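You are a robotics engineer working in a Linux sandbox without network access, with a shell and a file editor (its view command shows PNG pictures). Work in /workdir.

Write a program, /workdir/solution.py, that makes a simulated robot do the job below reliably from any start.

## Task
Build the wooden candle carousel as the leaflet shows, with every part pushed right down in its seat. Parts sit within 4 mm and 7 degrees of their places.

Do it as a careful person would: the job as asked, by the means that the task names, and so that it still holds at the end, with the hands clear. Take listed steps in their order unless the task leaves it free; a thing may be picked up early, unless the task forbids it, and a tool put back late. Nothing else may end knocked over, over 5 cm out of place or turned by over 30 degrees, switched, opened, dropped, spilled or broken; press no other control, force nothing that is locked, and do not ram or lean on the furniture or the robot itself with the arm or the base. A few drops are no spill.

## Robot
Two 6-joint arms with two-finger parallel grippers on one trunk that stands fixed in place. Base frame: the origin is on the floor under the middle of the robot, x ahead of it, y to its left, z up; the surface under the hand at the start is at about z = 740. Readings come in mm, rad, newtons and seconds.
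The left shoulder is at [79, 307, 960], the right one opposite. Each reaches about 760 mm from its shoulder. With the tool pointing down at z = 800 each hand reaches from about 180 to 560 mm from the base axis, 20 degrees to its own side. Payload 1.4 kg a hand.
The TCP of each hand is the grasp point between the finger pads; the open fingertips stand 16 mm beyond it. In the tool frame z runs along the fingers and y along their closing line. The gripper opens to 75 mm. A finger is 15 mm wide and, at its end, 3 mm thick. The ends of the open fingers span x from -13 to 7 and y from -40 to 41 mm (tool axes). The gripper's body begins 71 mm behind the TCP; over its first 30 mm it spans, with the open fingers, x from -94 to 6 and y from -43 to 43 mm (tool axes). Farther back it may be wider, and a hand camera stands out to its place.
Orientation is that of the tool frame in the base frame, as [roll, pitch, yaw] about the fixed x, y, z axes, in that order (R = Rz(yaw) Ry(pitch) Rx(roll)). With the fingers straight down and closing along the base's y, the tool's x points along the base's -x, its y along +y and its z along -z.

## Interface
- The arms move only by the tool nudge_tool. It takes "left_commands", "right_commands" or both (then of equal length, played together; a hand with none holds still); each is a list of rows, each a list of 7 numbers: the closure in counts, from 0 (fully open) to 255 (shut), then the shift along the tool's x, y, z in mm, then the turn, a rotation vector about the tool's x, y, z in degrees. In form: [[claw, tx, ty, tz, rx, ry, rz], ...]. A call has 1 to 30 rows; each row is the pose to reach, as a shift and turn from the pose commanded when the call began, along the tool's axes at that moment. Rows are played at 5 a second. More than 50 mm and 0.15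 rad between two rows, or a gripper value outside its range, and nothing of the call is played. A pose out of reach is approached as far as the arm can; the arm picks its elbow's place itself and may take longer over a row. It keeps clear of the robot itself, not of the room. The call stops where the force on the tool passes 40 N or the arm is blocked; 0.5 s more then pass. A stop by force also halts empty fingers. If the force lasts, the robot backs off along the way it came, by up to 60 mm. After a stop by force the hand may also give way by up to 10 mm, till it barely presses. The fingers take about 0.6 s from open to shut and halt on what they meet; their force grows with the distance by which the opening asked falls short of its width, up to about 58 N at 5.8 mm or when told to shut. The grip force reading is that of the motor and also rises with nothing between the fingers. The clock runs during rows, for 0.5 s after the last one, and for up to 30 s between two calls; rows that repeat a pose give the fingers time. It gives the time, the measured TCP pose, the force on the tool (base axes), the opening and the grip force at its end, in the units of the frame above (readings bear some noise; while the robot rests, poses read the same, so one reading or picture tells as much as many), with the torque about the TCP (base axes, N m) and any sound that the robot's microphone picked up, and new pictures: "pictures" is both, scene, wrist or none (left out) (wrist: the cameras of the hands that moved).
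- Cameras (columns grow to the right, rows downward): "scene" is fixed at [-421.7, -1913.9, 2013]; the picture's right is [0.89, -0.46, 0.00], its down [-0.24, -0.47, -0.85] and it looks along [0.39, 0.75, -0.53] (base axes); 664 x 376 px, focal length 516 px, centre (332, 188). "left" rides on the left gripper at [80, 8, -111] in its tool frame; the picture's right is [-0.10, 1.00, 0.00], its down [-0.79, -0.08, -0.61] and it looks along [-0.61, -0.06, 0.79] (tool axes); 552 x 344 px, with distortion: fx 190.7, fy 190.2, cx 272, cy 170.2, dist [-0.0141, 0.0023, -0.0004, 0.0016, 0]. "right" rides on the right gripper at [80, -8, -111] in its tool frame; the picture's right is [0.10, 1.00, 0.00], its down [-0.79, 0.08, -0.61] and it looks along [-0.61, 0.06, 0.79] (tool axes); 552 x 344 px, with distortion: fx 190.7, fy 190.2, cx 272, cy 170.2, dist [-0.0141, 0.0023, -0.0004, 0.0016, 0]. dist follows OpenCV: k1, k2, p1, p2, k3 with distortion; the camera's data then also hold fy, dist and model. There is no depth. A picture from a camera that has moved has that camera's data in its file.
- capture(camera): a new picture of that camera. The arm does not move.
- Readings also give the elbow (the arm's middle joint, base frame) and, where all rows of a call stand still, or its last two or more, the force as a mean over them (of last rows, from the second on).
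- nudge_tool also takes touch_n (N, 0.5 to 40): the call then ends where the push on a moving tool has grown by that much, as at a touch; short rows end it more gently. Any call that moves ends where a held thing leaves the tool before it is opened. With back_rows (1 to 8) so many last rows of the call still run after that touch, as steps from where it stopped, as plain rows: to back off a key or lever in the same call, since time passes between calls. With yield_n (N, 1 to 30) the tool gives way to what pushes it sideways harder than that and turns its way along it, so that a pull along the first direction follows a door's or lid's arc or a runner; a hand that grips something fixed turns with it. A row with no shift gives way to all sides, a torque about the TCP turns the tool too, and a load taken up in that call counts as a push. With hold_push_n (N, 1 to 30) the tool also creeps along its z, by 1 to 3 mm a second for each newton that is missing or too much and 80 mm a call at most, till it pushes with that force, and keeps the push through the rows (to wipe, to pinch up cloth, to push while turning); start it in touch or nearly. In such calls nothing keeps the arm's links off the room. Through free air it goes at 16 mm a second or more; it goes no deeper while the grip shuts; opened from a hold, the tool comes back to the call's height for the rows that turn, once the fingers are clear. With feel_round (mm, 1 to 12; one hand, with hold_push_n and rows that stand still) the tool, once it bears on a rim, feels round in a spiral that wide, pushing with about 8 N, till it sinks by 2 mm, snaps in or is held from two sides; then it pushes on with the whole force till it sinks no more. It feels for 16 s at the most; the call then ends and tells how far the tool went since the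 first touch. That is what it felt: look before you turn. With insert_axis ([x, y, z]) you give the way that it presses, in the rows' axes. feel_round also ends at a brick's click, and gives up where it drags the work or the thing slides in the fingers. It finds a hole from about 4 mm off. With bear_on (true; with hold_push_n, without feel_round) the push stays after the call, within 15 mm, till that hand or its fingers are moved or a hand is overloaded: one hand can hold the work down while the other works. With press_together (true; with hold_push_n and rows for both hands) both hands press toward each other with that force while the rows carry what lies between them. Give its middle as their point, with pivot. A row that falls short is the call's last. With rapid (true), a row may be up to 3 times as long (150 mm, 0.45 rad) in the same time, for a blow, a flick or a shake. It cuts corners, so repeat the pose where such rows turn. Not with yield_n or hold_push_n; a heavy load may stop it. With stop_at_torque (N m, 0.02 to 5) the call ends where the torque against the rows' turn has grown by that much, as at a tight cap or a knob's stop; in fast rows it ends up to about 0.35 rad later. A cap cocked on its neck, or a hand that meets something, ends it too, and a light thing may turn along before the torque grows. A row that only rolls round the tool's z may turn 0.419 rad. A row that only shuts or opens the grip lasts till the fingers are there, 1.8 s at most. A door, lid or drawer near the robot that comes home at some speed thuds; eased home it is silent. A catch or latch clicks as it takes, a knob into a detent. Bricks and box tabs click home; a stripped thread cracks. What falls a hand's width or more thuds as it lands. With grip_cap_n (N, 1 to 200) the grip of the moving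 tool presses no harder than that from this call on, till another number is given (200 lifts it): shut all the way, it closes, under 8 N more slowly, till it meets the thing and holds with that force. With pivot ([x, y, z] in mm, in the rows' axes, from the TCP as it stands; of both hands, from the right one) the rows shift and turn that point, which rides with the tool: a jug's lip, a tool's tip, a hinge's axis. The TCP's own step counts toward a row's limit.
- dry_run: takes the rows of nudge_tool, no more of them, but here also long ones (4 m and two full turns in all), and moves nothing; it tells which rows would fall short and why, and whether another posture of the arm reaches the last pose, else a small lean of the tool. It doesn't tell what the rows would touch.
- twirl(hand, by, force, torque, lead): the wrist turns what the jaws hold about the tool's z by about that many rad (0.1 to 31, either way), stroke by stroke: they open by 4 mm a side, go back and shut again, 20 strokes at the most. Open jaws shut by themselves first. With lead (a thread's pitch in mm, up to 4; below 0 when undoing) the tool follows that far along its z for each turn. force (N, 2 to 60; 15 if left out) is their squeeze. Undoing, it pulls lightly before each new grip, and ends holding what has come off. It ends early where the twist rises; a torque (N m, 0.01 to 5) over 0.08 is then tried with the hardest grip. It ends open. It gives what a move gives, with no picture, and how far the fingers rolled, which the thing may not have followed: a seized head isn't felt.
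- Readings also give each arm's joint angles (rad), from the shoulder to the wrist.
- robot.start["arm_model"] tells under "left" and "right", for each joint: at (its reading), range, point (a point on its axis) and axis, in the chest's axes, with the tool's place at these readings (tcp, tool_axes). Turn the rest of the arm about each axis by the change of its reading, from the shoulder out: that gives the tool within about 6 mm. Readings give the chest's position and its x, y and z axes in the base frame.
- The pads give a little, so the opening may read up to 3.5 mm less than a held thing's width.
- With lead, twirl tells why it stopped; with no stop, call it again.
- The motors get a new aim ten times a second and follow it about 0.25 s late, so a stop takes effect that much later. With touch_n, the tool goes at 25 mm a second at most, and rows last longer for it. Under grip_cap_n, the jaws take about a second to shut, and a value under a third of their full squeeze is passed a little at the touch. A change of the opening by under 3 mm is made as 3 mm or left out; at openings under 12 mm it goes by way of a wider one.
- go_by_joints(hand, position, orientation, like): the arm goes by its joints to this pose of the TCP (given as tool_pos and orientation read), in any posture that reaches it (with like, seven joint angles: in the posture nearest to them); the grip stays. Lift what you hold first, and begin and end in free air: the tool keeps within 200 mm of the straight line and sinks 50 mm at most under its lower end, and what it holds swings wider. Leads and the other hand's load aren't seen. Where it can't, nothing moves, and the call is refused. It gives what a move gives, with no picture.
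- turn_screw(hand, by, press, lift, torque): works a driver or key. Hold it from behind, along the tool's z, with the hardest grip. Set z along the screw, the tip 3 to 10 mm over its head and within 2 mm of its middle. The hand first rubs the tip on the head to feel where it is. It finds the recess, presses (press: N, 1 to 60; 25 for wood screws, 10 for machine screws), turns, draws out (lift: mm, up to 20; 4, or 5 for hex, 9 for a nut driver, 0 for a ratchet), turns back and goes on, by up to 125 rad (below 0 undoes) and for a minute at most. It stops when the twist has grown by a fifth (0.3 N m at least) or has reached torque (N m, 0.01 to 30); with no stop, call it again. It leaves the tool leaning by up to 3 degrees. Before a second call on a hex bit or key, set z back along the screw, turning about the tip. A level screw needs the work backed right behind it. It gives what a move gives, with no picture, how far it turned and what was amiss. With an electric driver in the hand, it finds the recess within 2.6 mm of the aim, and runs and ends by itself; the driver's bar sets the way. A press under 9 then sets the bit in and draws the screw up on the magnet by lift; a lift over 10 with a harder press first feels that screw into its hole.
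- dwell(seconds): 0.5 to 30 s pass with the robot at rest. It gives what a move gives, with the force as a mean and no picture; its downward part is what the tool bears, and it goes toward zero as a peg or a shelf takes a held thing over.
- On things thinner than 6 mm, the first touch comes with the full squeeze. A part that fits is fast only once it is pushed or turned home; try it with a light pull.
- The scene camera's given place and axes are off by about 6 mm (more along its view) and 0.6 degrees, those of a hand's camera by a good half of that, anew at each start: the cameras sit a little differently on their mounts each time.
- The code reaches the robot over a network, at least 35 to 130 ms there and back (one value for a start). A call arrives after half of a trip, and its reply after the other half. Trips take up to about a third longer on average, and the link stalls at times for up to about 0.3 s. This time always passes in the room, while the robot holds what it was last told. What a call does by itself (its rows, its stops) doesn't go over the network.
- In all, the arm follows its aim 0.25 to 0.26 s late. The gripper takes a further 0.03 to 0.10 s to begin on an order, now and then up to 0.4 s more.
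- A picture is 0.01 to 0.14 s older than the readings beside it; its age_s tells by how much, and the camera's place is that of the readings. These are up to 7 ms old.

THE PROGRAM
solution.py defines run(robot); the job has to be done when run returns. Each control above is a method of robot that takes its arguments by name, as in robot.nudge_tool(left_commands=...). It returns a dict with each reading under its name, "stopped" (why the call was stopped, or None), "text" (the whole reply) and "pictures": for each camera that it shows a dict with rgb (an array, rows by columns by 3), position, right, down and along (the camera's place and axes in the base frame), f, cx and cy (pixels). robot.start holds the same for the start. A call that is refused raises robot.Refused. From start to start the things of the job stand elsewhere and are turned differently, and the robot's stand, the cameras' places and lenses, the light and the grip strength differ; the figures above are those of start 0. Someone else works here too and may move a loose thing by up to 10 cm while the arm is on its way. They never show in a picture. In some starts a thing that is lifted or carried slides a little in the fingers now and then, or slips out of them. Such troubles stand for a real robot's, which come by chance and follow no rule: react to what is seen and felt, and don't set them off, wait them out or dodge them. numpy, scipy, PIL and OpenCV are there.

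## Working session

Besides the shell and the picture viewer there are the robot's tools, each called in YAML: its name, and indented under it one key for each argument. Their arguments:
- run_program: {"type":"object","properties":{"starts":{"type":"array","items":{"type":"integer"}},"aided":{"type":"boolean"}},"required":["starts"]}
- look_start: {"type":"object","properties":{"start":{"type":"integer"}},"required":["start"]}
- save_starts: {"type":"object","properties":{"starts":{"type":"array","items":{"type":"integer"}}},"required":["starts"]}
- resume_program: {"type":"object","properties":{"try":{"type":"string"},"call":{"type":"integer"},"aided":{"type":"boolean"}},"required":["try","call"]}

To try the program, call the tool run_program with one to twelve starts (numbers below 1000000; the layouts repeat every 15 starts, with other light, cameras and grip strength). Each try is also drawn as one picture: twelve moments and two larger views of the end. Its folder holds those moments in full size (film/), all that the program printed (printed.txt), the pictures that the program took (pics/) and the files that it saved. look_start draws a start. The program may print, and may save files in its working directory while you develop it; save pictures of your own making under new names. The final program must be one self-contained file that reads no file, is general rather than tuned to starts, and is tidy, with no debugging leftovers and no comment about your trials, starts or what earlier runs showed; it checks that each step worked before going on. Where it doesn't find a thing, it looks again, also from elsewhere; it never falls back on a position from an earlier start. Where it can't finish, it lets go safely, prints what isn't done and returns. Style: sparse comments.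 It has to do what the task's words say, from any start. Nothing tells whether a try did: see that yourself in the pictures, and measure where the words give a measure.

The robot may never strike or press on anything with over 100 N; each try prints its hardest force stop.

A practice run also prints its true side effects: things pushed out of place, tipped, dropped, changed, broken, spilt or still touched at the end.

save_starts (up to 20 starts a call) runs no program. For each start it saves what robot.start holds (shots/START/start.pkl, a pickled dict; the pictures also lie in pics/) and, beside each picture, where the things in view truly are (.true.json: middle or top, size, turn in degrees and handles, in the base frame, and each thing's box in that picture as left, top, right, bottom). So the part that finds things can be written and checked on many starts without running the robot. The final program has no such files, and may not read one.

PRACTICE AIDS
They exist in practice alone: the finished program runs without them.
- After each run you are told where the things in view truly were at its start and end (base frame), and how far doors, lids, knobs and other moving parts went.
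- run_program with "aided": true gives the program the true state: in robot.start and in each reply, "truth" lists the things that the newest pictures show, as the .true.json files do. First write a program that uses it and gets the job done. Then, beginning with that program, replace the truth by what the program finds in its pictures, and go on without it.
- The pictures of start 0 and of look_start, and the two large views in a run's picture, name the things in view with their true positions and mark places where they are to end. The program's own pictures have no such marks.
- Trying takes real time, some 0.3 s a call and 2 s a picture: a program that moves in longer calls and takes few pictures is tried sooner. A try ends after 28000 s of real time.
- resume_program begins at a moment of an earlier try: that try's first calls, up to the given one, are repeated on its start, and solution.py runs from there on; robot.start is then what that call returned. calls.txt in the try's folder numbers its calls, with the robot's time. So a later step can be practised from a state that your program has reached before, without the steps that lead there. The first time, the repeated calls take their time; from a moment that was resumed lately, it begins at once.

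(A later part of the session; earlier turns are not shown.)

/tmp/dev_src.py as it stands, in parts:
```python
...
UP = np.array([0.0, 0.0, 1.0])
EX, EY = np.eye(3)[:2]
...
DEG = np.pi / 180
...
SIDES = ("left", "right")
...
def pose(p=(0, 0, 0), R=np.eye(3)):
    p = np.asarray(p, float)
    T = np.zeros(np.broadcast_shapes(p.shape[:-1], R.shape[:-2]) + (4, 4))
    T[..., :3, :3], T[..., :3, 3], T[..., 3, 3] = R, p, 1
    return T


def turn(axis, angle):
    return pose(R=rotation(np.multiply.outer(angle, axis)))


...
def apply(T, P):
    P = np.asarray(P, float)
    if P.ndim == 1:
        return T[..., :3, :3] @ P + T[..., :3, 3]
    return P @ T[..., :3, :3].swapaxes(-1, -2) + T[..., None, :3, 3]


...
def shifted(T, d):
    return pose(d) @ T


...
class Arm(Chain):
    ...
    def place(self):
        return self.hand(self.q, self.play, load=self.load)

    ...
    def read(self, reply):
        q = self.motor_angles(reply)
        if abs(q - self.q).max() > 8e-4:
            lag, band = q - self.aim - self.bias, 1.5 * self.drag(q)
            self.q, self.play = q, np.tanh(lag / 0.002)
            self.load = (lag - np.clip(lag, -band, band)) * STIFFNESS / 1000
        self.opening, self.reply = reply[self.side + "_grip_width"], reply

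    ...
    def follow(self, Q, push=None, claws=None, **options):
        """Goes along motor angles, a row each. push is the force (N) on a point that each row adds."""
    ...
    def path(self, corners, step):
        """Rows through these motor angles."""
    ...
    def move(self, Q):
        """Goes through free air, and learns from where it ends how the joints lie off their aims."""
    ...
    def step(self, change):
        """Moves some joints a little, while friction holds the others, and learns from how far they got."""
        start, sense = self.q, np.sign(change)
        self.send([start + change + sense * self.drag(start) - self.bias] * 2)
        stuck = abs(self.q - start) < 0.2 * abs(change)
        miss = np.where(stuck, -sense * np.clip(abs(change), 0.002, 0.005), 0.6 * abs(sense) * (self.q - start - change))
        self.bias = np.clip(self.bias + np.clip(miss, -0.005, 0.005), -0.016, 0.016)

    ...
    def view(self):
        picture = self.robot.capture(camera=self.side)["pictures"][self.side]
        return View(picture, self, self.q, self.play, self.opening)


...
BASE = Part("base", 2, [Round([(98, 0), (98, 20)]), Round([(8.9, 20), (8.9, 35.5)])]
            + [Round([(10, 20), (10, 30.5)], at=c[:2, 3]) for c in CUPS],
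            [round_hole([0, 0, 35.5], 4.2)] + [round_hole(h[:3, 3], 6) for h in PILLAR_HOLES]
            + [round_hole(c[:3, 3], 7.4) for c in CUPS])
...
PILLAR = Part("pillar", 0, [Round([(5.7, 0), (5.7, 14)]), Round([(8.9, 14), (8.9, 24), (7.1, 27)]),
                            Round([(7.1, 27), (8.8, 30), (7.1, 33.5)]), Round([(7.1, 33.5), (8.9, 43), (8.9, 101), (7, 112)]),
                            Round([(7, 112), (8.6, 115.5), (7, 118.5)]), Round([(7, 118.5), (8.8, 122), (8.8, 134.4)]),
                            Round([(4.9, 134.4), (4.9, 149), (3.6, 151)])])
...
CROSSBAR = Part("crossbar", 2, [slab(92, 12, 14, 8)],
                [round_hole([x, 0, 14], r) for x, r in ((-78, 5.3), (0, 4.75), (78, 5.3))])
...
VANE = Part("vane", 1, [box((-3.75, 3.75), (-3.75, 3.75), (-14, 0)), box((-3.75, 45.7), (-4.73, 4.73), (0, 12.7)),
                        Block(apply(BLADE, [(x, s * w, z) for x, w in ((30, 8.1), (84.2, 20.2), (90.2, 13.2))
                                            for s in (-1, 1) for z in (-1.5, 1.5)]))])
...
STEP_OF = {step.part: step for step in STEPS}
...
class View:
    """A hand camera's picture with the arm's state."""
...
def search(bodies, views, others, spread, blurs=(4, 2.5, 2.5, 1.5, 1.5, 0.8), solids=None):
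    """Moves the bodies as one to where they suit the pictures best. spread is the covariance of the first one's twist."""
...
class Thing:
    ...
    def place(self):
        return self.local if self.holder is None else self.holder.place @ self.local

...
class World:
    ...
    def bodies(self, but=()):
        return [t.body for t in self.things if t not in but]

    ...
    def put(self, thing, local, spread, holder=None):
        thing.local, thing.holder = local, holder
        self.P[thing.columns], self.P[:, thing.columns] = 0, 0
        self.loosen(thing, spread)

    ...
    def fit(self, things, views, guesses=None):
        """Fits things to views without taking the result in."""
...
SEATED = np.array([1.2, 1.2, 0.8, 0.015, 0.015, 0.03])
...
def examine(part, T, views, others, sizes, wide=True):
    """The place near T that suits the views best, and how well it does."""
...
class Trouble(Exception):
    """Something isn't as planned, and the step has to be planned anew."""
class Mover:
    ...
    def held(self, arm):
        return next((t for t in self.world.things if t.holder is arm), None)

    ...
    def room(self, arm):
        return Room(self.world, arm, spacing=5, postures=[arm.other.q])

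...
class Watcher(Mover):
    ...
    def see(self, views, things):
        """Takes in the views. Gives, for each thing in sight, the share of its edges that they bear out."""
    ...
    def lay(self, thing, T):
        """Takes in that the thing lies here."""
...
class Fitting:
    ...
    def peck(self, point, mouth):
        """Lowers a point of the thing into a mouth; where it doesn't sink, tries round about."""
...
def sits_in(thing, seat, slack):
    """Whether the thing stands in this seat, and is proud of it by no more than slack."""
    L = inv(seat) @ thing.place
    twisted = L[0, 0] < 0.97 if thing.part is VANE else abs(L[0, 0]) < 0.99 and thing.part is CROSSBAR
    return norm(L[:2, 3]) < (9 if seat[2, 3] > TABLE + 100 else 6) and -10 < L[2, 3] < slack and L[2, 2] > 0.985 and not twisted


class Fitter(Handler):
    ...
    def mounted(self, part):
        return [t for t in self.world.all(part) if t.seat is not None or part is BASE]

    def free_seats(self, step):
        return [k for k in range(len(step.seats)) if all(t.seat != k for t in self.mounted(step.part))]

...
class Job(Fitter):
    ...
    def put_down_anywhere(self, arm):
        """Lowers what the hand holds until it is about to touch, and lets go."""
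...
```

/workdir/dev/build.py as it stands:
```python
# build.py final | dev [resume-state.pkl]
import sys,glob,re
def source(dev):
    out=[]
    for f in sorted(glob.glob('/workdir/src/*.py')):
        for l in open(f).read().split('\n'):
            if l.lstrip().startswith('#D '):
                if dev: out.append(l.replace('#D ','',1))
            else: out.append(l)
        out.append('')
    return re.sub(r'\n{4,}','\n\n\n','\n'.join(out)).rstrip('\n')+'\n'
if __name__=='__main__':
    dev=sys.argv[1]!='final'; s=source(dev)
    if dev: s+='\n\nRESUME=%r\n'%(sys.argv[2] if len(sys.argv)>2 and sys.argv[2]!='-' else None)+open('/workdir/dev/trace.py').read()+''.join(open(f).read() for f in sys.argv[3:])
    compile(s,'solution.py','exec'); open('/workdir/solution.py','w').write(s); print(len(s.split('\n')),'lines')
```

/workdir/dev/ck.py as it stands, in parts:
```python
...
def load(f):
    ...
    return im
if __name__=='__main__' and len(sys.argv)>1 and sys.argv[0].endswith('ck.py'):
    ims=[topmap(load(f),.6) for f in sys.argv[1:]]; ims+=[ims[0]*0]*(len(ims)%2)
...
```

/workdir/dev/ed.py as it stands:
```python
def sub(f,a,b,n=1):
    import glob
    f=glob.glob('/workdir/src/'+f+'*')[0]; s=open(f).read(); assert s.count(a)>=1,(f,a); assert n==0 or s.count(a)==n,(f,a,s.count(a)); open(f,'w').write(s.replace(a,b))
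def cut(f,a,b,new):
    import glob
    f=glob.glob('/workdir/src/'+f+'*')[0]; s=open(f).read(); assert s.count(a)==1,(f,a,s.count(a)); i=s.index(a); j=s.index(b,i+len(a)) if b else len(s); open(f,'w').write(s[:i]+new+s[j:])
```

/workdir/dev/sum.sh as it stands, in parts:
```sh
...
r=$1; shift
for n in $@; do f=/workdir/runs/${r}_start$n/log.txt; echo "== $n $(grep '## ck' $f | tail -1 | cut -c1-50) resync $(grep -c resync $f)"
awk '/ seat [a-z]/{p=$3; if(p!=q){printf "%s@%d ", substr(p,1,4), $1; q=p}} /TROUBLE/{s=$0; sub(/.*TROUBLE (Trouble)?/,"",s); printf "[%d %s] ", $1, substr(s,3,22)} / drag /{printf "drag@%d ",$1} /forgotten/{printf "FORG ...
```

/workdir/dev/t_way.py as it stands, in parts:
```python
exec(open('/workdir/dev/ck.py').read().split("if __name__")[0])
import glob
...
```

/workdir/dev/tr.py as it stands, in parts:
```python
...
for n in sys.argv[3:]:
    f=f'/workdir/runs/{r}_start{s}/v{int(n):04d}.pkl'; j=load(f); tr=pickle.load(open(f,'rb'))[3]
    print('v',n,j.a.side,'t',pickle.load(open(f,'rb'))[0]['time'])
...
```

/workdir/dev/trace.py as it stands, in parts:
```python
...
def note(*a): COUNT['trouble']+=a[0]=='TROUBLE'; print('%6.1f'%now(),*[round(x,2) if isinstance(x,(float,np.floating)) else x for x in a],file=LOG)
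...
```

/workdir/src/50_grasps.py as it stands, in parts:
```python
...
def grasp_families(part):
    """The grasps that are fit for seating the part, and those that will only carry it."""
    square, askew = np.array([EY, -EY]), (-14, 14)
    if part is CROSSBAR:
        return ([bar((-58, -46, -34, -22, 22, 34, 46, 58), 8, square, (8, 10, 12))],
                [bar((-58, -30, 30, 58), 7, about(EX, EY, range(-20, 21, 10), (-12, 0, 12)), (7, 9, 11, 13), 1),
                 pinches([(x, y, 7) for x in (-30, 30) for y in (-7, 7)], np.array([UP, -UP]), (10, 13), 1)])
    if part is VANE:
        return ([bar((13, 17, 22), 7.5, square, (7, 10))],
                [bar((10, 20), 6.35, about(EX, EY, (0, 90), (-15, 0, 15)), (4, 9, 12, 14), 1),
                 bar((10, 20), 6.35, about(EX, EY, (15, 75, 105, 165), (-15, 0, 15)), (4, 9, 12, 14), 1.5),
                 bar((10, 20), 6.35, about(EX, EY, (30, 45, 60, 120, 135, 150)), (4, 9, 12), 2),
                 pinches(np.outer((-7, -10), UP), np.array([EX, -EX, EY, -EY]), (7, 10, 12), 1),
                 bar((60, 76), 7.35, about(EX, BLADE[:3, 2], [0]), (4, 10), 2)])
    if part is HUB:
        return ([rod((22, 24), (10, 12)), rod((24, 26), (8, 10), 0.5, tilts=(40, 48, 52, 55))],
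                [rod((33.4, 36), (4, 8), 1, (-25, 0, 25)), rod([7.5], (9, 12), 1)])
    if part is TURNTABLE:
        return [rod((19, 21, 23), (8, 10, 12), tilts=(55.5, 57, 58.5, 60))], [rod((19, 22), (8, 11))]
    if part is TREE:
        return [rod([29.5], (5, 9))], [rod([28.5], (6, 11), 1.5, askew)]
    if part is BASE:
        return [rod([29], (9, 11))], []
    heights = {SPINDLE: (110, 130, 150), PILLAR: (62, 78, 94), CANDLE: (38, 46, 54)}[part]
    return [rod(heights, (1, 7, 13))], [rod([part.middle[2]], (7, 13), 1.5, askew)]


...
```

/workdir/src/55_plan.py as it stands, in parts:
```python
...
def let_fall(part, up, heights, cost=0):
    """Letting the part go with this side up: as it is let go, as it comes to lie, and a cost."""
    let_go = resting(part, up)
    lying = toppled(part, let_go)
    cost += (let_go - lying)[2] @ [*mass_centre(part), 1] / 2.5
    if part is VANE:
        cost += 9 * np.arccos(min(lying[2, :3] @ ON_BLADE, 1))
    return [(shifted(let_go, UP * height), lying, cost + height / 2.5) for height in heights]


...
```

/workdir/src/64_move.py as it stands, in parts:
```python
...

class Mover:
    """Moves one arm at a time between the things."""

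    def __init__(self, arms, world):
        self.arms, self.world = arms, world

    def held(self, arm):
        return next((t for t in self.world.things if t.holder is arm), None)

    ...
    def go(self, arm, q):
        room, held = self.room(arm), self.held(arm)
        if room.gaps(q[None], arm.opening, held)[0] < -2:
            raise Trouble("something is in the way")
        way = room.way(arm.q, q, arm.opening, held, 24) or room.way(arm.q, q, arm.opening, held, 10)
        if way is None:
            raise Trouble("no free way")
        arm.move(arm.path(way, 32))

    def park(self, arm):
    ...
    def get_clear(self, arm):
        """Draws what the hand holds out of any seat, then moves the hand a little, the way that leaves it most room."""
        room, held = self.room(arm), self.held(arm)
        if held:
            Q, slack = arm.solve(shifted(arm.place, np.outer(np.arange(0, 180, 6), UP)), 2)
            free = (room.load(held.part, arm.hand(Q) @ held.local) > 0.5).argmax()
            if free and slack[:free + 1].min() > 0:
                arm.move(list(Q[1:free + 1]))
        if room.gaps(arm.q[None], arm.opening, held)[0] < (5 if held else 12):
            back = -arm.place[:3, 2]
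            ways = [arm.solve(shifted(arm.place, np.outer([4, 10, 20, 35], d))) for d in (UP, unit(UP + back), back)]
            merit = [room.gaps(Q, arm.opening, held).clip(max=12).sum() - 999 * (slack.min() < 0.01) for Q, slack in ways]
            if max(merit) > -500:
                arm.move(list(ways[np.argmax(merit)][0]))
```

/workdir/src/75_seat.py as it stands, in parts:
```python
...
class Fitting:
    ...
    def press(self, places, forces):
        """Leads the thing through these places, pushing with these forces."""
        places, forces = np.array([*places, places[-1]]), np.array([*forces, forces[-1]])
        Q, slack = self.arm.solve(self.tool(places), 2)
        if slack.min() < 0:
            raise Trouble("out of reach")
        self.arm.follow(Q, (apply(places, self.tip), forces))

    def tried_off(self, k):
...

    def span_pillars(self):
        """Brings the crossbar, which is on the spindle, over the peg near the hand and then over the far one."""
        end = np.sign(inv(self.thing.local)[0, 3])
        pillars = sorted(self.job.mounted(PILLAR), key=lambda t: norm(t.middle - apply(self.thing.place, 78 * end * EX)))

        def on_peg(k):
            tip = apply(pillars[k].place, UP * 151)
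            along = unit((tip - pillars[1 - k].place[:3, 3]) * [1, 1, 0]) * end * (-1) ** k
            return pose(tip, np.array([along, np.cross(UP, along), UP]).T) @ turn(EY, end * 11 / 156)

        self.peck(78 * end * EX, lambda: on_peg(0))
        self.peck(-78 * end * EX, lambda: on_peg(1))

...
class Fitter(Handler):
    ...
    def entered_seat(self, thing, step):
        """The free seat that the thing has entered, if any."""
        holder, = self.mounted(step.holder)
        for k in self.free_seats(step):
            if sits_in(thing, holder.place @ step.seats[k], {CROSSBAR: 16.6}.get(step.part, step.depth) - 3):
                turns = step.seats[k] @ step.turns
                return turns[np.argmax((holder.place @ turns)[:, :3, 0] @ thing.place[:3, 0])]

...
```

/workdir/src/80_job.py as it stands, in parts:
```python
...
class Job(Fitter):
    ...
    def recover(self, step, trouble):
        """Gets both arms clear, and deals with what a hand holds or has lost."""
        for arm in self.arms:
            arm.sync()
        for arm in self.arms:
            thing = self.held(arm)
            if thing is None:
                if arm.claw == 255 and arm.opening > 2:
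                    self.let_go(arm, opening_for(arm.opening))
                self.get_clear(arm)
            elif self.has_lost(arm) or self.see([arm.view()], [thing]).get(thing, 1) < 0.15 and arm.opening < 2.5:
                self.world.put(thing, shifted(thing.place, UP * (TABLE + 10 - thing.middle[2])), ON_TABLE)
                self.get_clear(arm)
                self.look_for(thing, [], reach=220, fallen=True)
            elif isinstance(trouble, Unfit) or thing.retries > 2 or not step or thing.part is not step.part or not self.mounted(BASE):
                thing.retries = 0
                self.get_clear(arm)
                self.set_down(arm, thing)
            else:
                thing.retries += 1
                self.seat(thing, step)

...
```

```bash
cd /workdir && export OMP_NUM_THREADS=1 OPENBLAS_NUM_THREADS=1 && cat > dev/t_pil.py <<'EOF'
import sys,re,glob,time
exec(open('/workdir/dev/ck.py').read().split("if __name__")[0])
for d in sys.argv[1:]:
    r,s=d.split(':'); f=f'/workdir/runs/{r}_start{s}'
    pairs=[m.groups() for m in re.finditer(r'see#\d+ v(\d+),(\d+) .*cros\*',open(f+'/log.txt').read())]
    for a,b in (pairs[:1] if d!='038:21' else pairs[:40:3]):
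        j=load(f'{f}/v{int(a):04d}.pkl'); pa=pickle.load(open(f'{f}/v{int(a):04d}.pkl','rb'))
        j=load(f'{f}/v{int(b):04d}.pkl'); arm=j.arms[SIDES.index(pa[1])]; pic=pa[2]; pic['rgb']=cv2.imdecode(pic['rgb'],1)
        views=[View(pic,arm,arm.q,arm.play,arm.opening),j.v]
        base,=j.mounted(BASE); j.see(views,[base]); out=[]
        t=time.time()
        for p in j.mounted(PILLAR):
            seat=base.place@STEP_OF[PILLAR].seats[p.seat]; others=j.world.bodies([p])
            (T0,up),(T,sk)=(examine(PILLAR,seat,views,others,s) for s in (SEATED,np.array([9,9,3,.12,.12,0])))
            out.append(f'up {up:.2f} ({np.arccos(T0[2,2])/DEG:.0f}) free {sk:.2f} tilt {np.arccos(T[2,2])/DEG:4.1f} foot {(T-seat)[:3,3].round(0)}')
        print(d,a,*out,round(time.time()-t,1),sep=' | ')
EOF
python3 dev/t_pil.py 038:21 038:17 038:18 038:19 038:20 038:22 038:23 038:24 038:25 038:26 038:27 038:28 2>&1 | grep -v "see#" | cat
```

```text
038:21 | 220 | up 0.34 (3) free 0.60 tilt 10.3 foot [4. 1. 5.] | up 0.56 (1) free 0.42 tilt  4.8 foot [-0. -9. -1.] | 1.1
038:21 | 226 | up 0.47 (6) free 0.33 tilt 23.8 foot [60.  6.  3.] | up 0.61 (1) free 0.63 tilt  1.5 foot [1. 5. 0.] | 0.9
038:21 | 232 | up 0.33 (4) free 0.56 tilt  9.6 foot [5. 1. 4.] | up 0.60 (1) free 0.43 tilt  5.0 foot [ 0. -7. -3.] | 0.9
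038:21 | 238 | up 0.43 (5) free 0.60 tilt  9.1 foot [5. 1. 3.] | up 0.57 (1) free 0.45 tilt  3.2 foot [1. 4. 1.] | 0.9
038:21 | 244 | up 0.46 (5) free 0.57 tilt  8.3 foot [6. 2. 2.] | up 0.61 (1) free 0.45 tilt  3.4 foot [1. 3. 1.] | 0.8
038:21 | 250 | up 0.52 (5) free 0.48 tilt 17.8 foot [26.  3.  9.] | up 0.64 (3) free 0.59 tilt  4.2 foot [0. 3. 1.] | 0.9
038:21 | 256 | up 0.45 (5) free 0.59 tilt  7.3 foot [ 7.  2. -0.] | up 0.58 (2) free 0.43 tilt  7.7 foot [-0. 13. -4.] | 0.9
038:21 | 262 | up 0.52 (4) free 0.55 tilt  7.4 foot [10.  2. -1.] | up 0.54 (2) free 0.43 tilt  4.5 foot [ 1.  4. -4.] | 0.9
038:21 | 268 | up 0.55 (5) free 0.54 tilt 10.7 foot [19.  1.  0.] | up 0.51 (2) free 0.32 tilt  4.4 foot [ 1.  3. -1.] | 0.9
038:21 | 274 | up 0.55 (4) free 0.59 tilt  6.7 foot [10.  2. -1.] | up 0.58 (1) free 0.53 tilt  2.7 foot [ 1.  2. -2.] | 0.9
038:21 | 280 | up 0.63 (0) free 0.35 tilt 20.3 foot [60. 11.  1.] | up 0.51 (1) free 0.45 tilt  0.8 foot [ 1. -0. -0.] | 0.9
038:21 | 288 | up 0.65 (1) free 0.37 tilt 20.2 foot [40. 10.  9.] | up 0.56 (0) free 0.39 tilt 16.9 foot [ 35. -18.   4.] | 0.9
038:21 | 294 | up 0.59 (1) free 0.57 tilt  5.2 foot [13.  2.  1.] | up 0.60 (0) free 0.61 tilt  0.2 foot [1. 0. 1.] | 0.9
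038:21 | 300 | up 0.60 (1) free 0.51 tilt 17.4 foot [19.  4. -2.] | up 0.63 (1) free 0.66 tilt  2.8 foot [0. 6. 2.] | 0.9
038:17 | 215 | up 0.66 (1) free 0.44 tilt 10.1 foot [36.  9. -6.] | up 0.63 (1) free 0.44 tilt  6.7 foot [ 15. -10.  -0.] | 0.9
038:18 | 207 | up 0.44 (4) free 0.48 tilt  5.2 foot [10.  0.  1.] | up 0.39 (0) free 0.35 tilt 13.3 foot [  1. -27.  -0.] | 0.9
038:19 | 206 | up 0.55 (1) free 0.46 tilt 13.3 foot [-1. 28. -3.] | up 0.63 (1) free 0.50 tilt 15.3 foot [-20. -30.   5.] | 0.8
038:20 | 217 | up 0.58 (1) free 0.55 tilt  2.5 foot [ 6. -2. -4.] | up 0.64 (1) free 0.63 tilt  0.7 foot [ 2.  1. -0.] | 0.8
038:22 | 211 | up 0.70 (1) free 0.58 tilt 10.0 foot [10. -0. -1.] | up 0.65 (0) free 0.42 tilt 24.2 foot [ 36. -23.   0.] | 0.8
038:23 | 199 | up 0.65 (1) free 0.64 tilt  4.3 foot [11.  1.  0.] | up 0.65 (0) free 0.57 tilt 11.9 foot [ 26. -14.   2.] | 0.8
038:24 | 211 | up 0.61 (1) free 0.49 tilt  2.0 foot [-6. -4. -1.] | up 0.53 (1) free 0.31 tilt  2.7 foot [10.  3.  3.] | 0.8
038:25 | 234 | up 0.67 (0) free 0.67 tilt  0.6 foot [-0.  0. -3.] | up 0.60 (1) free 0.54 tilt  3.6 foot [10.  5. -1.] | 0.8
038:26 | 214 | up 0.57 (1) free 0.44 tilt  0.7 foot [-0. -1. -1.] | up 0.70 (1) free 0.75 tilt  1.1 foot [ 1. -2.  1.] | 0.9
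038:27 | 213 | up 0.62 (0) free 0.37 tilt 22.4 foot [ 57. -24.  -2.] | up 0.67 (1) free 0.67 tilt  4.1 foot [9. 1. 1.] | 0.9
038:28 | 220 | up 0.59 (1) free 0.59 tilt  5.1 foot [ 9. -7.  1.] | up 0.61 (1) free 0.56 tilt  5.5 foot [11. -1.  1.] | 0.8
```

```bash
cd /workdir && export OMP_NUM_THREADS=1 OPENBLAS_NUM_THREADS=1 && python3 - <<'EOF'
s=open('dev/t_pil.py').read()
s=s.replace("(T0,up),(T,sk)=(examine(PILLAR,seat,views,others,s) for s in (SEATED,np.array([9,9,3,.12,.12,0])))",
"""guess=search([(PILLAR,seat)],views,others,np.diag([2,2,3,.12,.12,0])**2)
            (T0,up),(T,sk)=(examine(PILLAR,g,views,others,SEATED,False) for g in (seat,guess))""")
open('dev/t_pil.py','w').write(s)
EOF
python3 dev/t_pil.py 038:21 038:17 038:18 038:19 038:20 038:22 038:23 038:24 038:25 038:26 038:27 038:28 2>&1 | grep -v "see#" | cat
```

```text
038:21 | 220 | up 0.22 (1) free 0.51 tilt  8.2 foot [  8.   4. -12.] | up 0.57 (1) free 0.58 tilt  0.8 foot [1. 2. 1.] | 0.2
038:21 | 226 | up 0.24 (1) free 0.49 tilt  6.5 foot [ 4.  3. -6.] | up 0.53 (1) free 0.61 tilt  1.0 foot [1. 2. 2.] | 0.2
038:21 | 232 | up 0.26 (1) free 0.50 tilt  6.4 foot [ 7.  3. -6.] | up 0.28 (1) free 0.61 tilt  1.3 foot [1. 2. 2.] | 0.2
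038:21 | 238 | up 0.26 (2) free 0.50 tilt  6.2 foot [ 4.  3. -4.] | up 0.49 (1) free 0.58 tilt  1.2 foot [1. 3. 2.] | 0.2
038:21 | 244 | up 0.32 (2) free 0.49 tilt  5.3 foot [ 6.  3. -6.] | up 0.50 (1) free 0.61 tilt  1.1 foot [1. 3. 1.] | 0.2
038:21 | 250 | up 0.34 (3) free 0.47 tilt  6.0 foot [ 4.  4. -8.] | up 0.66 (3) free 0.65 tilt  3.5 foot [0. 1. 2.] | 0.2
038:21 | 256 | up 0.41 (3) free 0.53 tilt  4.9 foot [ 4.  3. -4.] | up 0.35 (1) free 0.63 tilt  2.2 foot [-0.  1.  2.] | 0.2
038:21 | 262 | up 0.43 (3) free 0.48 tilt 11.9 foot [  4.   3. -14.] | up 0.55 (2) free 0.63 tilt  1.0 foot [0. 3. 1.] | 0.2
038:21 | 268 | up 0.38 (2) free 0.53 tilt  4.7 foot [  5.   1. -10.] | up 0.23 (2) free 0.65 tilt  1.8 foot [1. 4. 2.] | 0.2
038:21 | 274 | up 0.45 (2) free 0.52 tilt  6.2 foot [  3.   2. -11.] | up 0.68 (1) free 0.68 tilt  1.3 foot [1. 3. 0.] | 0.2
038:21 | 280 | up 0.62 (0) free 0.50 tilt 14.1 foot [  2.   0. -10.] | up 0.51 (1) free 0.63 tilt  0.8 foot [1. 4. 0.] | 0.2
038:21 | 288 | up 0.65 (1) free 0.60 tilt  5.0 foot [-1. -1. -7.] | up 0.57 (0) free 0.56 tilt  0.3 foot [ 1.  0. -0.] | 0.2
038:21 | 294 | up 0.59 (1) free 0.57 tilt  2.6 foot [ 5.  1. -7.] | up 0.61 (0) free 0.61 tilt  0.2 foot [ 1. -0.  1.] | 0.2
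038:21 | 300 | up 0.60 (1) free 0.47 tilt  2.1 foot [ -1.  -0. -12.] | up 0.64 (1) free 0.51 tilt  0.5 foot [ 0. -1. -3.] | 0.2
038:17 | 215 | up 0.66 (1) free 0.66 tilt  1.1 foot [3. 1. 0.] | up 0.63 (1) free 0.62 tilt  1.0 foot [ 3. -1.  0.] | 0.2
038:18 | 207 | up 0.50 (0) free 0.43 tilt  2.4 foot [14.  1. -4.] | up 0.39 (0) free 0.36 tilt  4.8 foot [  7.  -5. -11.] | 0.2
038:19 | 206 | up 0.55 (1) free 0.48 tilt  7.1 foot [-0.  1. -9.] | up 0.63 (1) free 0.61 tilt  0.4 foot [-2. -4. -1.] | 0.2
038:20 | 217 | up 0.57 (1) free 0.58 tilt  0.6 foot [ 2. -0. -0.] | up 0.64 (1) free 0.63 tilt  0.5 foot [ 3.  1. -1.] | 0.2
038:22 | 211 | up 0.71 (1) free 0.66 tilt  4.4 foot [ 6. -0.  4.] | up 0.65 (1) free 0.47 tilt 10.7 foot [ 3. -1. -7.] | 0.2
038:23 | 199 | up 0.66 (1) free 0.60 tilt  4.7 foot [-1. -0. -4.] | up 0.65 (0) free 0.56 tilt 10.5 foot [-1. -0. -7.] | 0.2
038:24 | 211 | up 0.60 (1) free 0.60 tilt  1.8 foot [ 7. -4. -8.] | up 0.51 (1) free 0.00 tilt  8.5 foot [-0. -3. -7.] | 0.1
038:25 | 234 | up 0.66 (0) free 0.66 tilt  0.6 foot [-0.  0. -3.] | up 0.60 (1) free 0.58 tilt  6.4 foot [-3. -3. -5.] | 0.2
038:26 | 214 | up 0.57 (1) free 0.57 tilt  0.4 foot [ 0.  1. -0.] | up 0.70 (1) free 0.75 tilt  1.1 foot [ 0. -2.  0.] | 0.2
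038:27 | 213 | up 0.62 (0) free 0.63 tilt  0.2 foot [ 2. -1. -0.] | up 0.69 (1) free 0.69 tilt  0.4 foot [ 2. -0. -1.] | 0.2
038:28 | 220 | up 0.59 (0) free 0.55 tilt 14.5 foot [-1. -1. -8.] | up 0.54 (0) free 0.63 tilt  4.7 foot [ 5. -0. -7.] | 0.2
```

```bash
cd /workdir && export OMP_NUM_THREADS=1 OPENBLAS_NUM_THREADS=1 && python3 - <<'EOF'
s=open('dev/t_pil.py').read()
a=s.index("            guess=search"); b=s.index("            out.append")
s=s[:a]+"""            T0,up=examine(PILLAR,seat,views,others,SEATED)
            T,sk=max((examine(PILLAR,seat@pose(UP*12)@turn(UP,a)@turn(EX,0.17)@pose(-UP*8),views,others,np.array([3,3,1.5,.04,.04,0]),False) for a in np.arange(12)*np.pi/6),key=lambda e:e[1])
"""+s[b:]
open('dev/t_pil.py','w').write(s)
EOF
python3 dev/t_pil.py 038:21 038:17 038:18 038:19 038:20 038:22 038:23 038:24 038:25 038:26 038:27 038:28 2>&1 | grep -v "see#" | cat
```

```text
038:21 | 220 | up 0.34 (3) free 0.55 tilt 10.2 foot [3. 2. 4.] | up 0.56 (1) free 0.22 tilt  9.3 foot [ 1. -1.  4.] | 1.1
038:21 | 226 | up 0.48 (6) free 0.51 tilt  9.6 foot [5. 2. 3.] | up 0.61 (1) free 0.39 tilt 11.0 foot [-1. -5.  6.] | 0.8
038:21 | 232 | up 0.50 (6) free 0.49 tilt  8.5 foot [1. 2. 4.] | up 0.59 (1) free 0.37 tilt 10.2 foot [ 1. -6.  6.] | 0.8
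038:21 | 238 | up 0.54 (6) free 0.49 tilt 12.1 foot [4. 2. 5.] | up 0.58 (1) free 0.38 tilt 12.7 foot [ 1. -5.  5.] | 0.8
038:21 | 244 | up 0.46 (5) free 0.47 tilt 11.8 foot [4. 1. 6.] | up 0.61 (1) free 0.27 tilt 11.0 foot [2. 2. 5.] | 0.8
038:21 | 250 | up 0.44 (4) free 0.49 tilt 11.0 foot [6. 2. 3.] | up 0.64 (3) free 0.46 tilt  7.8 foot [ 0. -2.  4.] | 0.8
038:21 | 256 | up 0.55 (5) free 0.46 tilt 12.0 foot [3. 2. 6.] | up 0.57 (2) free 0.50 tilt 10.2 foot [ 0. -7.  6.] | 0.8
038:21 | 262 | up 0.52 (4) free 0.49 tilt 11.2 foot [4. 2. 4.] | up 0.54 (2) free 0.37 tilt 12.2 foot [-1. -8.  5.] | 0.8
038:21 | 268 | up 0.53 (4) free 0.49 tilt 12.2 foot [ 3. -0.  6.] | up 0.51 (2) free 0.33 tilt  7.2 foot [1. 0. 3.] | 0.8
038:21 | 274 | up 0.46 (3) free 0.47 tilt 11.0 foot [0. 1. 6.] | up 0.56 (1) free 0.41 tilt 12.1 foot [-1. -8.  4.] | 0.8
038:21 | 280 | up 0.62 (0) free 0.50 tilt  9.2 foot [2. 1. 5.] | up 0.64 (1) free 0.27 tilt 10.6 foot [ 1. -4.  5.] | 0.8
038:21 | 288 | up 0.63 (1) free 0.41 tilt  7.6 foot [1. 1. 1.] | up 0.58 (0) free 0.29 tilt  9.2 foot [ 0. -1.  4.] | 0.9
038:21 | 294 | up 0.55 (3) free 0.41 tilt  9.9 foot [-0.  1.  4.] | up 0.60 (0) free 0.21 tilt 10.6 foot [ 1. -4.  5.] | 0.9
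038:21 | 300 | up 0.57 (1) free 0.46 tilt  8.6 foot [-0.  0.  4.] | up 0.64 (2) free 0.42 tilt 13.1 foot [ 1. -5.  6.] | 0.8
038:17 | 215 | up 0.67 (1) free 0.45 tilt  8.7 foot [0. 1. 4.] | up 0.63 (1) free 0.27 tilt  9.9 foot [ 1. -1.  5.] | 0.8
038:18 | 207 | up 0.49 (1) free 0.34 tilt  9.5 foot [ 3. -0.  4.] | up 0.38 (0) free 0.25 tilt  8.1 foot [ 1. -3.  1.] | 0.8
038:19 | 206 | up 0.53 (1) free 0.20 tilt  9.8 foot [3. 4. 5.] | up 0.62 (1) free 0.43 tilt 10.2 foot [-2. -3.  5.] | 0.7
038:20 | 217 | up 0.57 (1) free 0.39 tilt 12.8 foot [-3.  2.  6.] | up 0.64 (1) free 0.38 tilt  7.8 foot [-0.  0.  3.] | 0.8
038:22 | 211 | up 0.70 (1) free 0.57 tilt  8.7 foot [ 0. -0.  4.] | up 0.67 (0) free 0.47 tilt 10.3 foot [ 1. -0.  4.] | 0.7
038:23 | 199 | up 0.66 (1) free 0.48 tilt  8.4 foot [0. 0. 3.] | up 0.65 (0) free 0.35 tilt  7.9 foot [-0.  1.  5.] | 0.8
038:24 | 211 | up 0.61 (1) free 0.27 tilt 10.4 foot [3. 1. 5.] | up 0.52 (1) free 0.36 tilt  9.7 foot [ 3. -2.  4.] | 0.8
038:25 | 234 | up 0.66 (0) free 0.44 tilt  8.5 foot [ 3. -1.  1.] | up 0.60 (1) free 0.27 tilt  8.9 foot [2. 3. 5.] | 0.8
038:26 | 214 | up 0.56 (1) free 0.31 tilt 11.3 foot [-1. -5.  4.] | up 0.70 (1) free 0.58 tilt  8.4 foot [1. 2. 4.] | 0.9
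038:27 | 213 | up 0.60 (0) free 0.43 tilt 11.7 foot [-5.  2.  7.] | up 0.68 (1) free 0.47 tilt  8.6 foot [-0. -1.  3.] | 1.0
038:28 | 220 | up 0.58 (1) free 0.40 tilt  8.6 foot [-3.  0.  3.] | up 0.59 (1) free 0.47 tilt  9.7 foot [ 4. -1.  4.] | 0.8
```

```bash
cd /workdir && sed -n 1,126p src/10_arm.py
```

```text
# ---------------------------------------------------------------- arm

JOINTS = [0, 1, 3, 4, 5, 6]
# Errors of an arm: joint zeros, sag per N m, play by last motion, play by load, the arm's mounting,
# link lengths, the camera's mounting, its lens, and what is left over in the present posture.
ZERO, SAG, PLAY, LOAD, STAND, LINK, MOUNT, LENS, REST = (
    slice(a, b) for a, b in itertools.pairwise((0, 6, 12, 18, 24, 30, 33, 39, 42, 48)))
ERRORS = 48
ERROR_MEAN = np.zeros(ERRORS)
ERROR_MEAN[SAG] = 0, 7e-4, 4e-4, 5e-3, 6e-3, 5e-3
ERROR_MEAN[PLAY] = 2.7e-3, 6e-4, 1e-4, 1e-4, 1.2e-3, 8e-4
ERROR_MEAN[LOAD] = 0, 5e-4, 0, 1e-3, 1e-3, 1e-3
ERROR_SPREAD = np.r_[0.015, 0.012, 0.012, 0.04, 0.04, 0.04, 1e-6, 2e-4, 5e-4, 2e-3, 3e-3, 2e-3, [4e-4] * 6,
                     1e-6, 1e-3, 1e-6, [1e-3] * 3, 4, 4, 4, 0.012, 0.012, 1e-6, [2e-3] * 3,
                     [2.5] * 3, [0.004] * 3, 0.006, 0.6, 0.6, [0.3] * 3, [1.2e-3] * 3]


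class Chain:
    """Kinematics of one arm, with the errors between its motors and its hand."""

    def __init__(self, start, side):
        model, chest = start["arm_model"][side], np.array(start["chest position"])
        self.side, self.sign = side, 1 if side == "left" else -1
        self.at = np.array(model["at"])[JOINTS]
        self.low, self.high = np.array(model["range"])[JOINTS].T
        self.points = np.array(model["point"])[JOINTS] + chest
        self.axes = unit(np.array(model["axis"])[JOINTS])
        self.tool = pose(np.array(model["tcp"]) + chest,
                         Rotation.from_matrix(np.array(model["tool_axes"]).T).as_matrix())
        roll = self.tool[:3, 2]
        wrist = self.points[5] + roll * ((self.points[4] - self.points[5]) @ roll)
        self.wrist = apply(inv(self.tool), wrist)
        self.reach0 = norm((self.points[1] - self.points[0])[:2])
        self.links = norm(np.diff([*self.points[1:4], wrist], axis=0))
        self.plain0 = self.plain_angles(self.tool)[0]
        self.sense = np.sign(np.diag(self.plain_angles(self.fk(self.at + 0.01 * np.eye(6)))[0] - self.plain0))
        along = unit([-0.6095, -0.0600 * self.sign, 0.7906])
        right = unit(np.cross([-0.7868, -0.0770 * self.sign, -0.6123], along))
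        self.mount0 = pose([80, 8.2 * self.sign, -111], np.array([right, np.cross(along, right), along]).T)
        self.error, self.cast = ERROR_MEAN.copy(), np.ones(3)

    def frames(self, q):
        q = np.asarray(q, float)
        R = rotation((q - self.at)[..., None] * self.axes)
        steps = pose(self.points - (R @ self.points[..., None])[..., 0], R)
        for j in range(1, 6):
            steps[..., j, :, :] = steps[..., j - 1, :, :] @ steps[..., j, :, :]
        points = (steps[..., :3, :3] @ self.points[..., None])[..., 0] + steps[..., :3, 3]
        axes = (steps[..., :3, :3] @ self.axes[..., None])[..., 0]
        return points, axes, steps[..., 5, :, :] @ self.tool

    def fk(self, q):
        return self.frames(q)[2]

    def jacobian(self, q, point=None):
        points, axes, T = self.frames(q)
        return np.c_[np.cross(axes, (T[:3, 3] if point is None else point) - points), axes].T

    def plain_angles(self, T):
        w = apply(T, self.wrist) - [*self.points[0, :2], self.points[1, 2]]
        azimuth = np.arctan2(w[..., 1], w[..., 0])
        R = rotation(np.multiply.outer(-azimuth, UP)) @ T[..., :3, :3]
        pitch = np.arctan2(R[..., 0, 2], -R[..., 2, 2])
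        a, b, c = self.links
        r = np.hypot(w[..., 0], w[..., 1]) - self.reach0 - c * np.sin(pitch)
        z = w[..., 2] + c * np.cos(pitch)
        bend = (r * r + z * z - a * a - b * b) / (2 * a * b)
        elbow = np.arccos(np.clip(bend, -1, 1))
        upper = np.arctan2(z, r) + np.arctan2(b * np.sin(elbow), a + b * np.cos(elbow))
        angles = [azimuth, upper, elbow, pitch - upper + elbow, np.arcsin(np.clip(R[..., 1, 2], -1, 1)),
                  np.arctan2(R[..., 1, 0], R[..., 1, 1])]
        return np.stack(angles, -1), bend

    def ik(self, T):
        """Joint angles, and the least room (rad) that they leave to a limit; below 0 is out of reach."""
        angles, bend = self.plain_angles(T)
        q = self.at + self.sense * (angles - self.plain0)
        room = np.minimum(q - self.low, self.high - q).min(-1)
        straightest = 0.4 + abs(self.error[ZERO][3])
        return q, np.minimum(room, 0.5 * (angles[..., 2] - straightest) - np.maximum(bend - 1, 0))

    def weight_torque(self, q):
        P, axes, T = self.frames(q)
        masses = [(P[..., 1, :] + P[..., 2, :]) / 2, (P[..., 2, :] + P[..., 3, :]) / 2,
                  (P[..., 3, :] + P[..., 4, :]) / 2, P[..., 5, :], apply(T, [-35.0, 0, -100])]
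        torque = 0
        for k, (centre, kg) in enumerate(zip(masses, (1.3, 1.0, 0.45, 0.4, 0.8))):
            moment = (np.cross(centre[..., None, :] - P, -UP) * axes).sum(-1)
            torque = torque + 9.81e-3 * kg * moment * (np.arange(6) <= k + 1)
        return torque

    def hand(self, q, play=0, error=None, load=0):
        """Where the tool truly is at these motor angles."""
        e = self.error if error is None else error
        torque = self.weight_torque(q) + load
        P, _, T = self.frames(q + e[..., ZERO] + e[..., SAG] * torque + e[..., PLAY] * play
                              + e[..., LOAD] * np.tanh(torque / 0.1))
        T = shifted(T, (np.diff(P[..., 1:5, :], axis=-2) * e[..., LINK, None]).sum(-2))
        stand = pose(self.points[0])
        return moved(moved(stand, e[..., STAND]) @ inv(stand) @ T, e[..., REST])

    def mount(self, error=None):
        return moved(self.mount0, (self.error if error is None else error)[..., MOUNT])

    def solve(self, T, rounds=1):
        """Motor angles that truly bring the tool to T, and their room."""
        q, room = self.ik(T)
        for _ in range(rounds):
            q, room = self.ik(T @ inv(self.hand(q)) @ self.fk(q))
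        return q, room

    def error_jacobian(self, q, play, camera):
        e = self.error + np.r_[np.zeros((1, ERRORS)), 1e-5 * np.eye(ERRORS)]
        T = self.hand(q, play, e) @ (self.mount(e) if camera else np.eye(4))
        return offset(T[1:], T[0]).T / 1e-5

    def motor_angles(self, reading):
        """Joint readings, refined by the finer reading of the tool's place."""
        q = np.array(reading[self.side + "_joint angles"])[JOINTS]
        T = pose(reading[self.side + "_tool_pos"],
                 Rotation.from_euler("xyz", reading[self.side + "_orientation"]).as_matrix())
        w = np.r_[[1 / 0.08] * 3, [1 / 4e-4] * 3]
        J = self.jacobian(q) * w[:, None]
        return q + np.linalg.solve(J.T @ J + np.eye(6) / 4e-4 ** 2, J.T @ (w * offset(T, self.fk(q))))
```

```bash
cd /workdir && cat > /tmp/e1.py <<'EOF'
exec(open('/workdir/dev/ed.py').read())
sub('64','''        arm.move(arm.path(way, 32))
''','''        rows = [arm.q] + [q for leg in itertools.pairwise(way) for q in [*arm.path(leg, 32), leg[1]]][:-1]
        gaps = ndimage.minimum_filter1d(room.gaps(np.array(rows), arm.opening, held), 3)
        arm.move([q for (a, b), gap in zip(itertools.pairwise(rows), gaps) for q in np.linspace(a, b, 2 + (gap < 23) + (gap < 13))[1:]])
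''')
sub('64','''class Mover:''','''class Caught(Trouble):
    """What a hand holds can't be drawn out of its seat."""


class Mover:''')
sub('64','''            if free and slack[:free + 1].min() > 0:
                arm.move(list(Q[1:free + 1]))
''','''            if free and slack[:free + 1].min() > -0.04:
                arm.move(list(Q[1:free + 1].clip(arm.low, arm.high)))
            elif free and room.load(held.part, shifted(held.place, 6 * np.array([EX, -EX, EY, -EY]))).max() < -1:
                raise Caught
''')
sub('80','''            elif isinstance(trouble, Unfit) or''','''            elif isinstance(trouble, Caught):
                self.put_down_anywhere(arm)
            elif isinstance(trouble, Unfit) or''')
sub('75','''        if slack.min() < 0:
            raise Trouble("out of reach")
        self.arm.follow(Q, (apply(places, self.tip), forces))
''','''        k = slack > -0.005
        if not k[-1]:
            raise Trouble("out of reach")
        self.arm.follow(Q[k], (apply(places[k], self.tip), forces[k]))
''')
sub('75','''        for k in self.free_seats(step):
            if sits_in(thing, holder.place @ step.seats[k], {CROSSBAR: 16.6}.get(step.part, step.depth) - 3):
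''','''        depth = 16.6 - 78 * abs(thing.place[2, 0]) if step.part is CROSSBAR else step.depth
        for k in self.free_seats(step):
            if sits_in(thing, holder.place @ step.seats[k], depth - 3):
''')
sub('75','''    def span_pillars(self):''','''    def check_pillars(self):
        """Looks afresh whether the pillars stand upright in their seats."""
        views = [arm.view() for arm in self.job.arms]
        leans = pose(UP * 12) @ turn(UP, np.arange(12) * np.pi / 6) @ turn(EX, 0.17) @ pose(-UP * 8)
        for pillar in self.job.mounted(PILLAR):
            seat, others = STEP_OF[PILLAR].seats[pillar.seat], self.world.bodies([pillar])
            _, upright = examine(PILLAR, self.holder.place @ seat, views, others, SEATED)
            T, leaning = max((examine(PILLAR, T, views, others, 2.5 * SEATED, False) for T in self.holder.place @ seat @ leans),
                             key=lambda fit: fit[1])
            #D note("  pillar", round(upright, 2), round(leaning, 2), np.arccos(T[2, 2]) / DEG)
            if leaning > max(upright + 0.02, 0.42) and T[2, 2] < 0.995:
                self.job.lay(pillar, T)
                pillar.seat = None
                raise Trouble("a pillar leans")
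            if self.thing.retries:
                self.world.put(pillar, seat, [0.4, 0.4, 0.4, 0.02, 0.02, 0], self.holder)

    def span_pillars(self):''')
sub('75','''            if part is VANE:
                self.peck(self.tip, self.goal)
''','''            if part is CROSSBAR:
                self.check_pillars()
            if part is VANE:
                self.peck(self.tip, self.goal)
''')
EOF
python3 /tmp/e1.py && cat dev/allk.sh && grep -n "retries" src/*.py
```

```text
export OMP_NUM_THREADS=1 OPENBLAS_NUM_THREADS=1
echo ${@:-0 1 2 3 4 5 6 7 8 9 10 11 12 13 14} | tr ' ' '\n' | xargs -P2 -I{} sh -c 'timeout 900 python3 /workdir/dev/kinsim.py {} ${SEED:-0} 2>&1 | tr "\n" ";"; echo'
src/40_world.py:20:        self.failures = self.retries = self.releases = 0
src/75_seat.py:153:            if self.thing.retries:
src/80_job.py:140:            elif isinstance(trouble, Unfit) or thing.retries > 2 or not step or thing.part is not step.part or not self.mounted(BASE):
src/80_job.py:141:                thing.retries = 0
src/80_job.py:145:                thing.retries += 1
```

```bash
cd /workdir && time sh dev/allk.sh 6 12 3 9 2>&1 | cut -c1-400; grep -h "  pillar" /tmp/k6/log.txt /tmp/k12/log.txt | head
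```

```text
Not done: crossbar (1), hub (1), vane (6);    _, upright = examine(PILLAR, self.holder.place @ seat, views, others, SEATED);                 ~~~~~~~^^^^^^^^^^^^^^^^^^^^^^^^^^^^^^^^^^^^^^^^^^^^^^^^^^^^^^^^^;  File "/tmp/dev_src.py", line 1892, in examine;    views, spread = best_views(views, part, T, 5), twist_spread(part, T, sizes);                    ~~~~~~~~~~^^^^^^^^^^^^^^^^^^^;  File "/tmp/dev
Not done: crossbar (1), hub (1), vane (6);    _, upright = examine(PILLAR, self.holder.place @ seat, views, others, SEATED);                 ~~~~~~~^^^^^^^^^^^^^^^^^^^^^^^^^^^^^^^^^^^^^^^^^^^^^^^^^^^^^^^^^;  File "/tmp/dev_src.py", line 1892, in examine;    views, spread = best_views(views, part, T, 5), twist_spread(part, T, sizes);                    ~~~~~~~~~~^^^^^^^^^^^^^^^^^^^;  File "/tmp/dev
Not done: crossbar (1), hub (1), vane (6);    _, upright = examine(PILLAR, self.holder.place @ seat, views, others, SEATED);                 ~~~~~~~^^^^^^^^^^^^^^^^^^^^^^^^^^^^^^^^^^^^^^^^^^^^^^^^^^^^^^^^^;  File "/tmp/dev_src.py", line 1892, in examine;    views, spread = best_views(views, part, T, 5), twist_spread(part, T, sizes);                    ~~~~~~~~~~^^^^^^^^^^^^^^^^^^^;  File "/tmp/dev
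Not done: crossbar (1), hub (1), vane (6);    _, upright = examine(PILLAR, self.holder.place @ seat, views, others, SEATED);                 ~~~~~~~^^^^^^^^^^^^^^^^^^^^^^^^^^^^^^^^^^^^^^^^^^^^^^^^^^^^^^^^^;  File "/tmp/dev_src.py", line 1892, in examine;    views, spread = best_views(views, part, T, 5), twist_spread(part, T, sizes);                    ~~~~~~~~~~^^^^^^^^^^^^^^^^^^^;  File "/tmp/dev
real	2m29.090s
user	4m49.679s
sys	0m1.817s
```

```bash
cd /workdir && grep -n "Watcher\.\|Fitting\.\|Job\.\|^examine\|def examine" dev/kinsim.py | cut -c1-160
```

```text
25:Watcher.turn_over=lambda *a:False; Watcher.look_for=None; Watcher.see=lambda s,v,things:{t:.7 for t in things}; Watcher.track=lambda *a:None; Fitting.where=l
37:Job.start=start
38:_advance=Job.advance
43:Job.advance=advance
```

```bash
cd /workdir && sed -i '25s/^/Fitting.check_pillars=lambda s:None; /' dev/kinsim.py && time sh dev/allk.sh 6 12 3 9 2>&1 | cut -c1-300
```

```text
The carousel is built.;6 t 1420 cpu 106 {'trou': 0, 't0': 25.700000000000006, 'spin': 1, 'turn': 2, 'tree': 4, 'pill': 2, 'cand': 4, 'cros': 1, 'hub': 1, 'vane': 10} trouble 0 tight 0;
The carousel is built.;12 t 1568 cpu 114 {'trou': 0, 't0': 24.700000000000006, 'spin': 1, 'turn': 1, 'tree': 5, 'pill': 2, 'cand': 4, 'cros': 2, 'hub': 1, 'vane': 13} trouble 0 tight 0;
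The carousel is built.;9 t 1489 cpu 103 {'trou': 0, 't0': 25.700000000000006, 'spin': 1, 'turn': 1, 'tree': 4, 'pill': 2, 'cand': 4, 'cros': 5, 'hub': 1, 'vane': 10} trouble 0 tight 0;
The carousel is built.;3 t 1465 cpu 115 {'trou': 0, 't0': 0.0, 'spin': 1, 'turn': 1, 'tree': 4, 'pill': 2, 'cand': 4, 'cros': 2, 'hub': 3, 'vane': 10} trouble 0 tight 0;
real	3m46.556s
user	7m15.766s
sys	0m2.821s
```

```bash
cd /workdir && echo "dict(trouble=22,sim=3300,real=5200)" > dev/limits && python3 dev/build.py dev - && rm -rf /tmp/src_039 && cp -r src /tmp/src_039 && df -h /workdir | tail -1
```

```text
3214 lines
/dev/vda        252G   16G   66G  20% /
```

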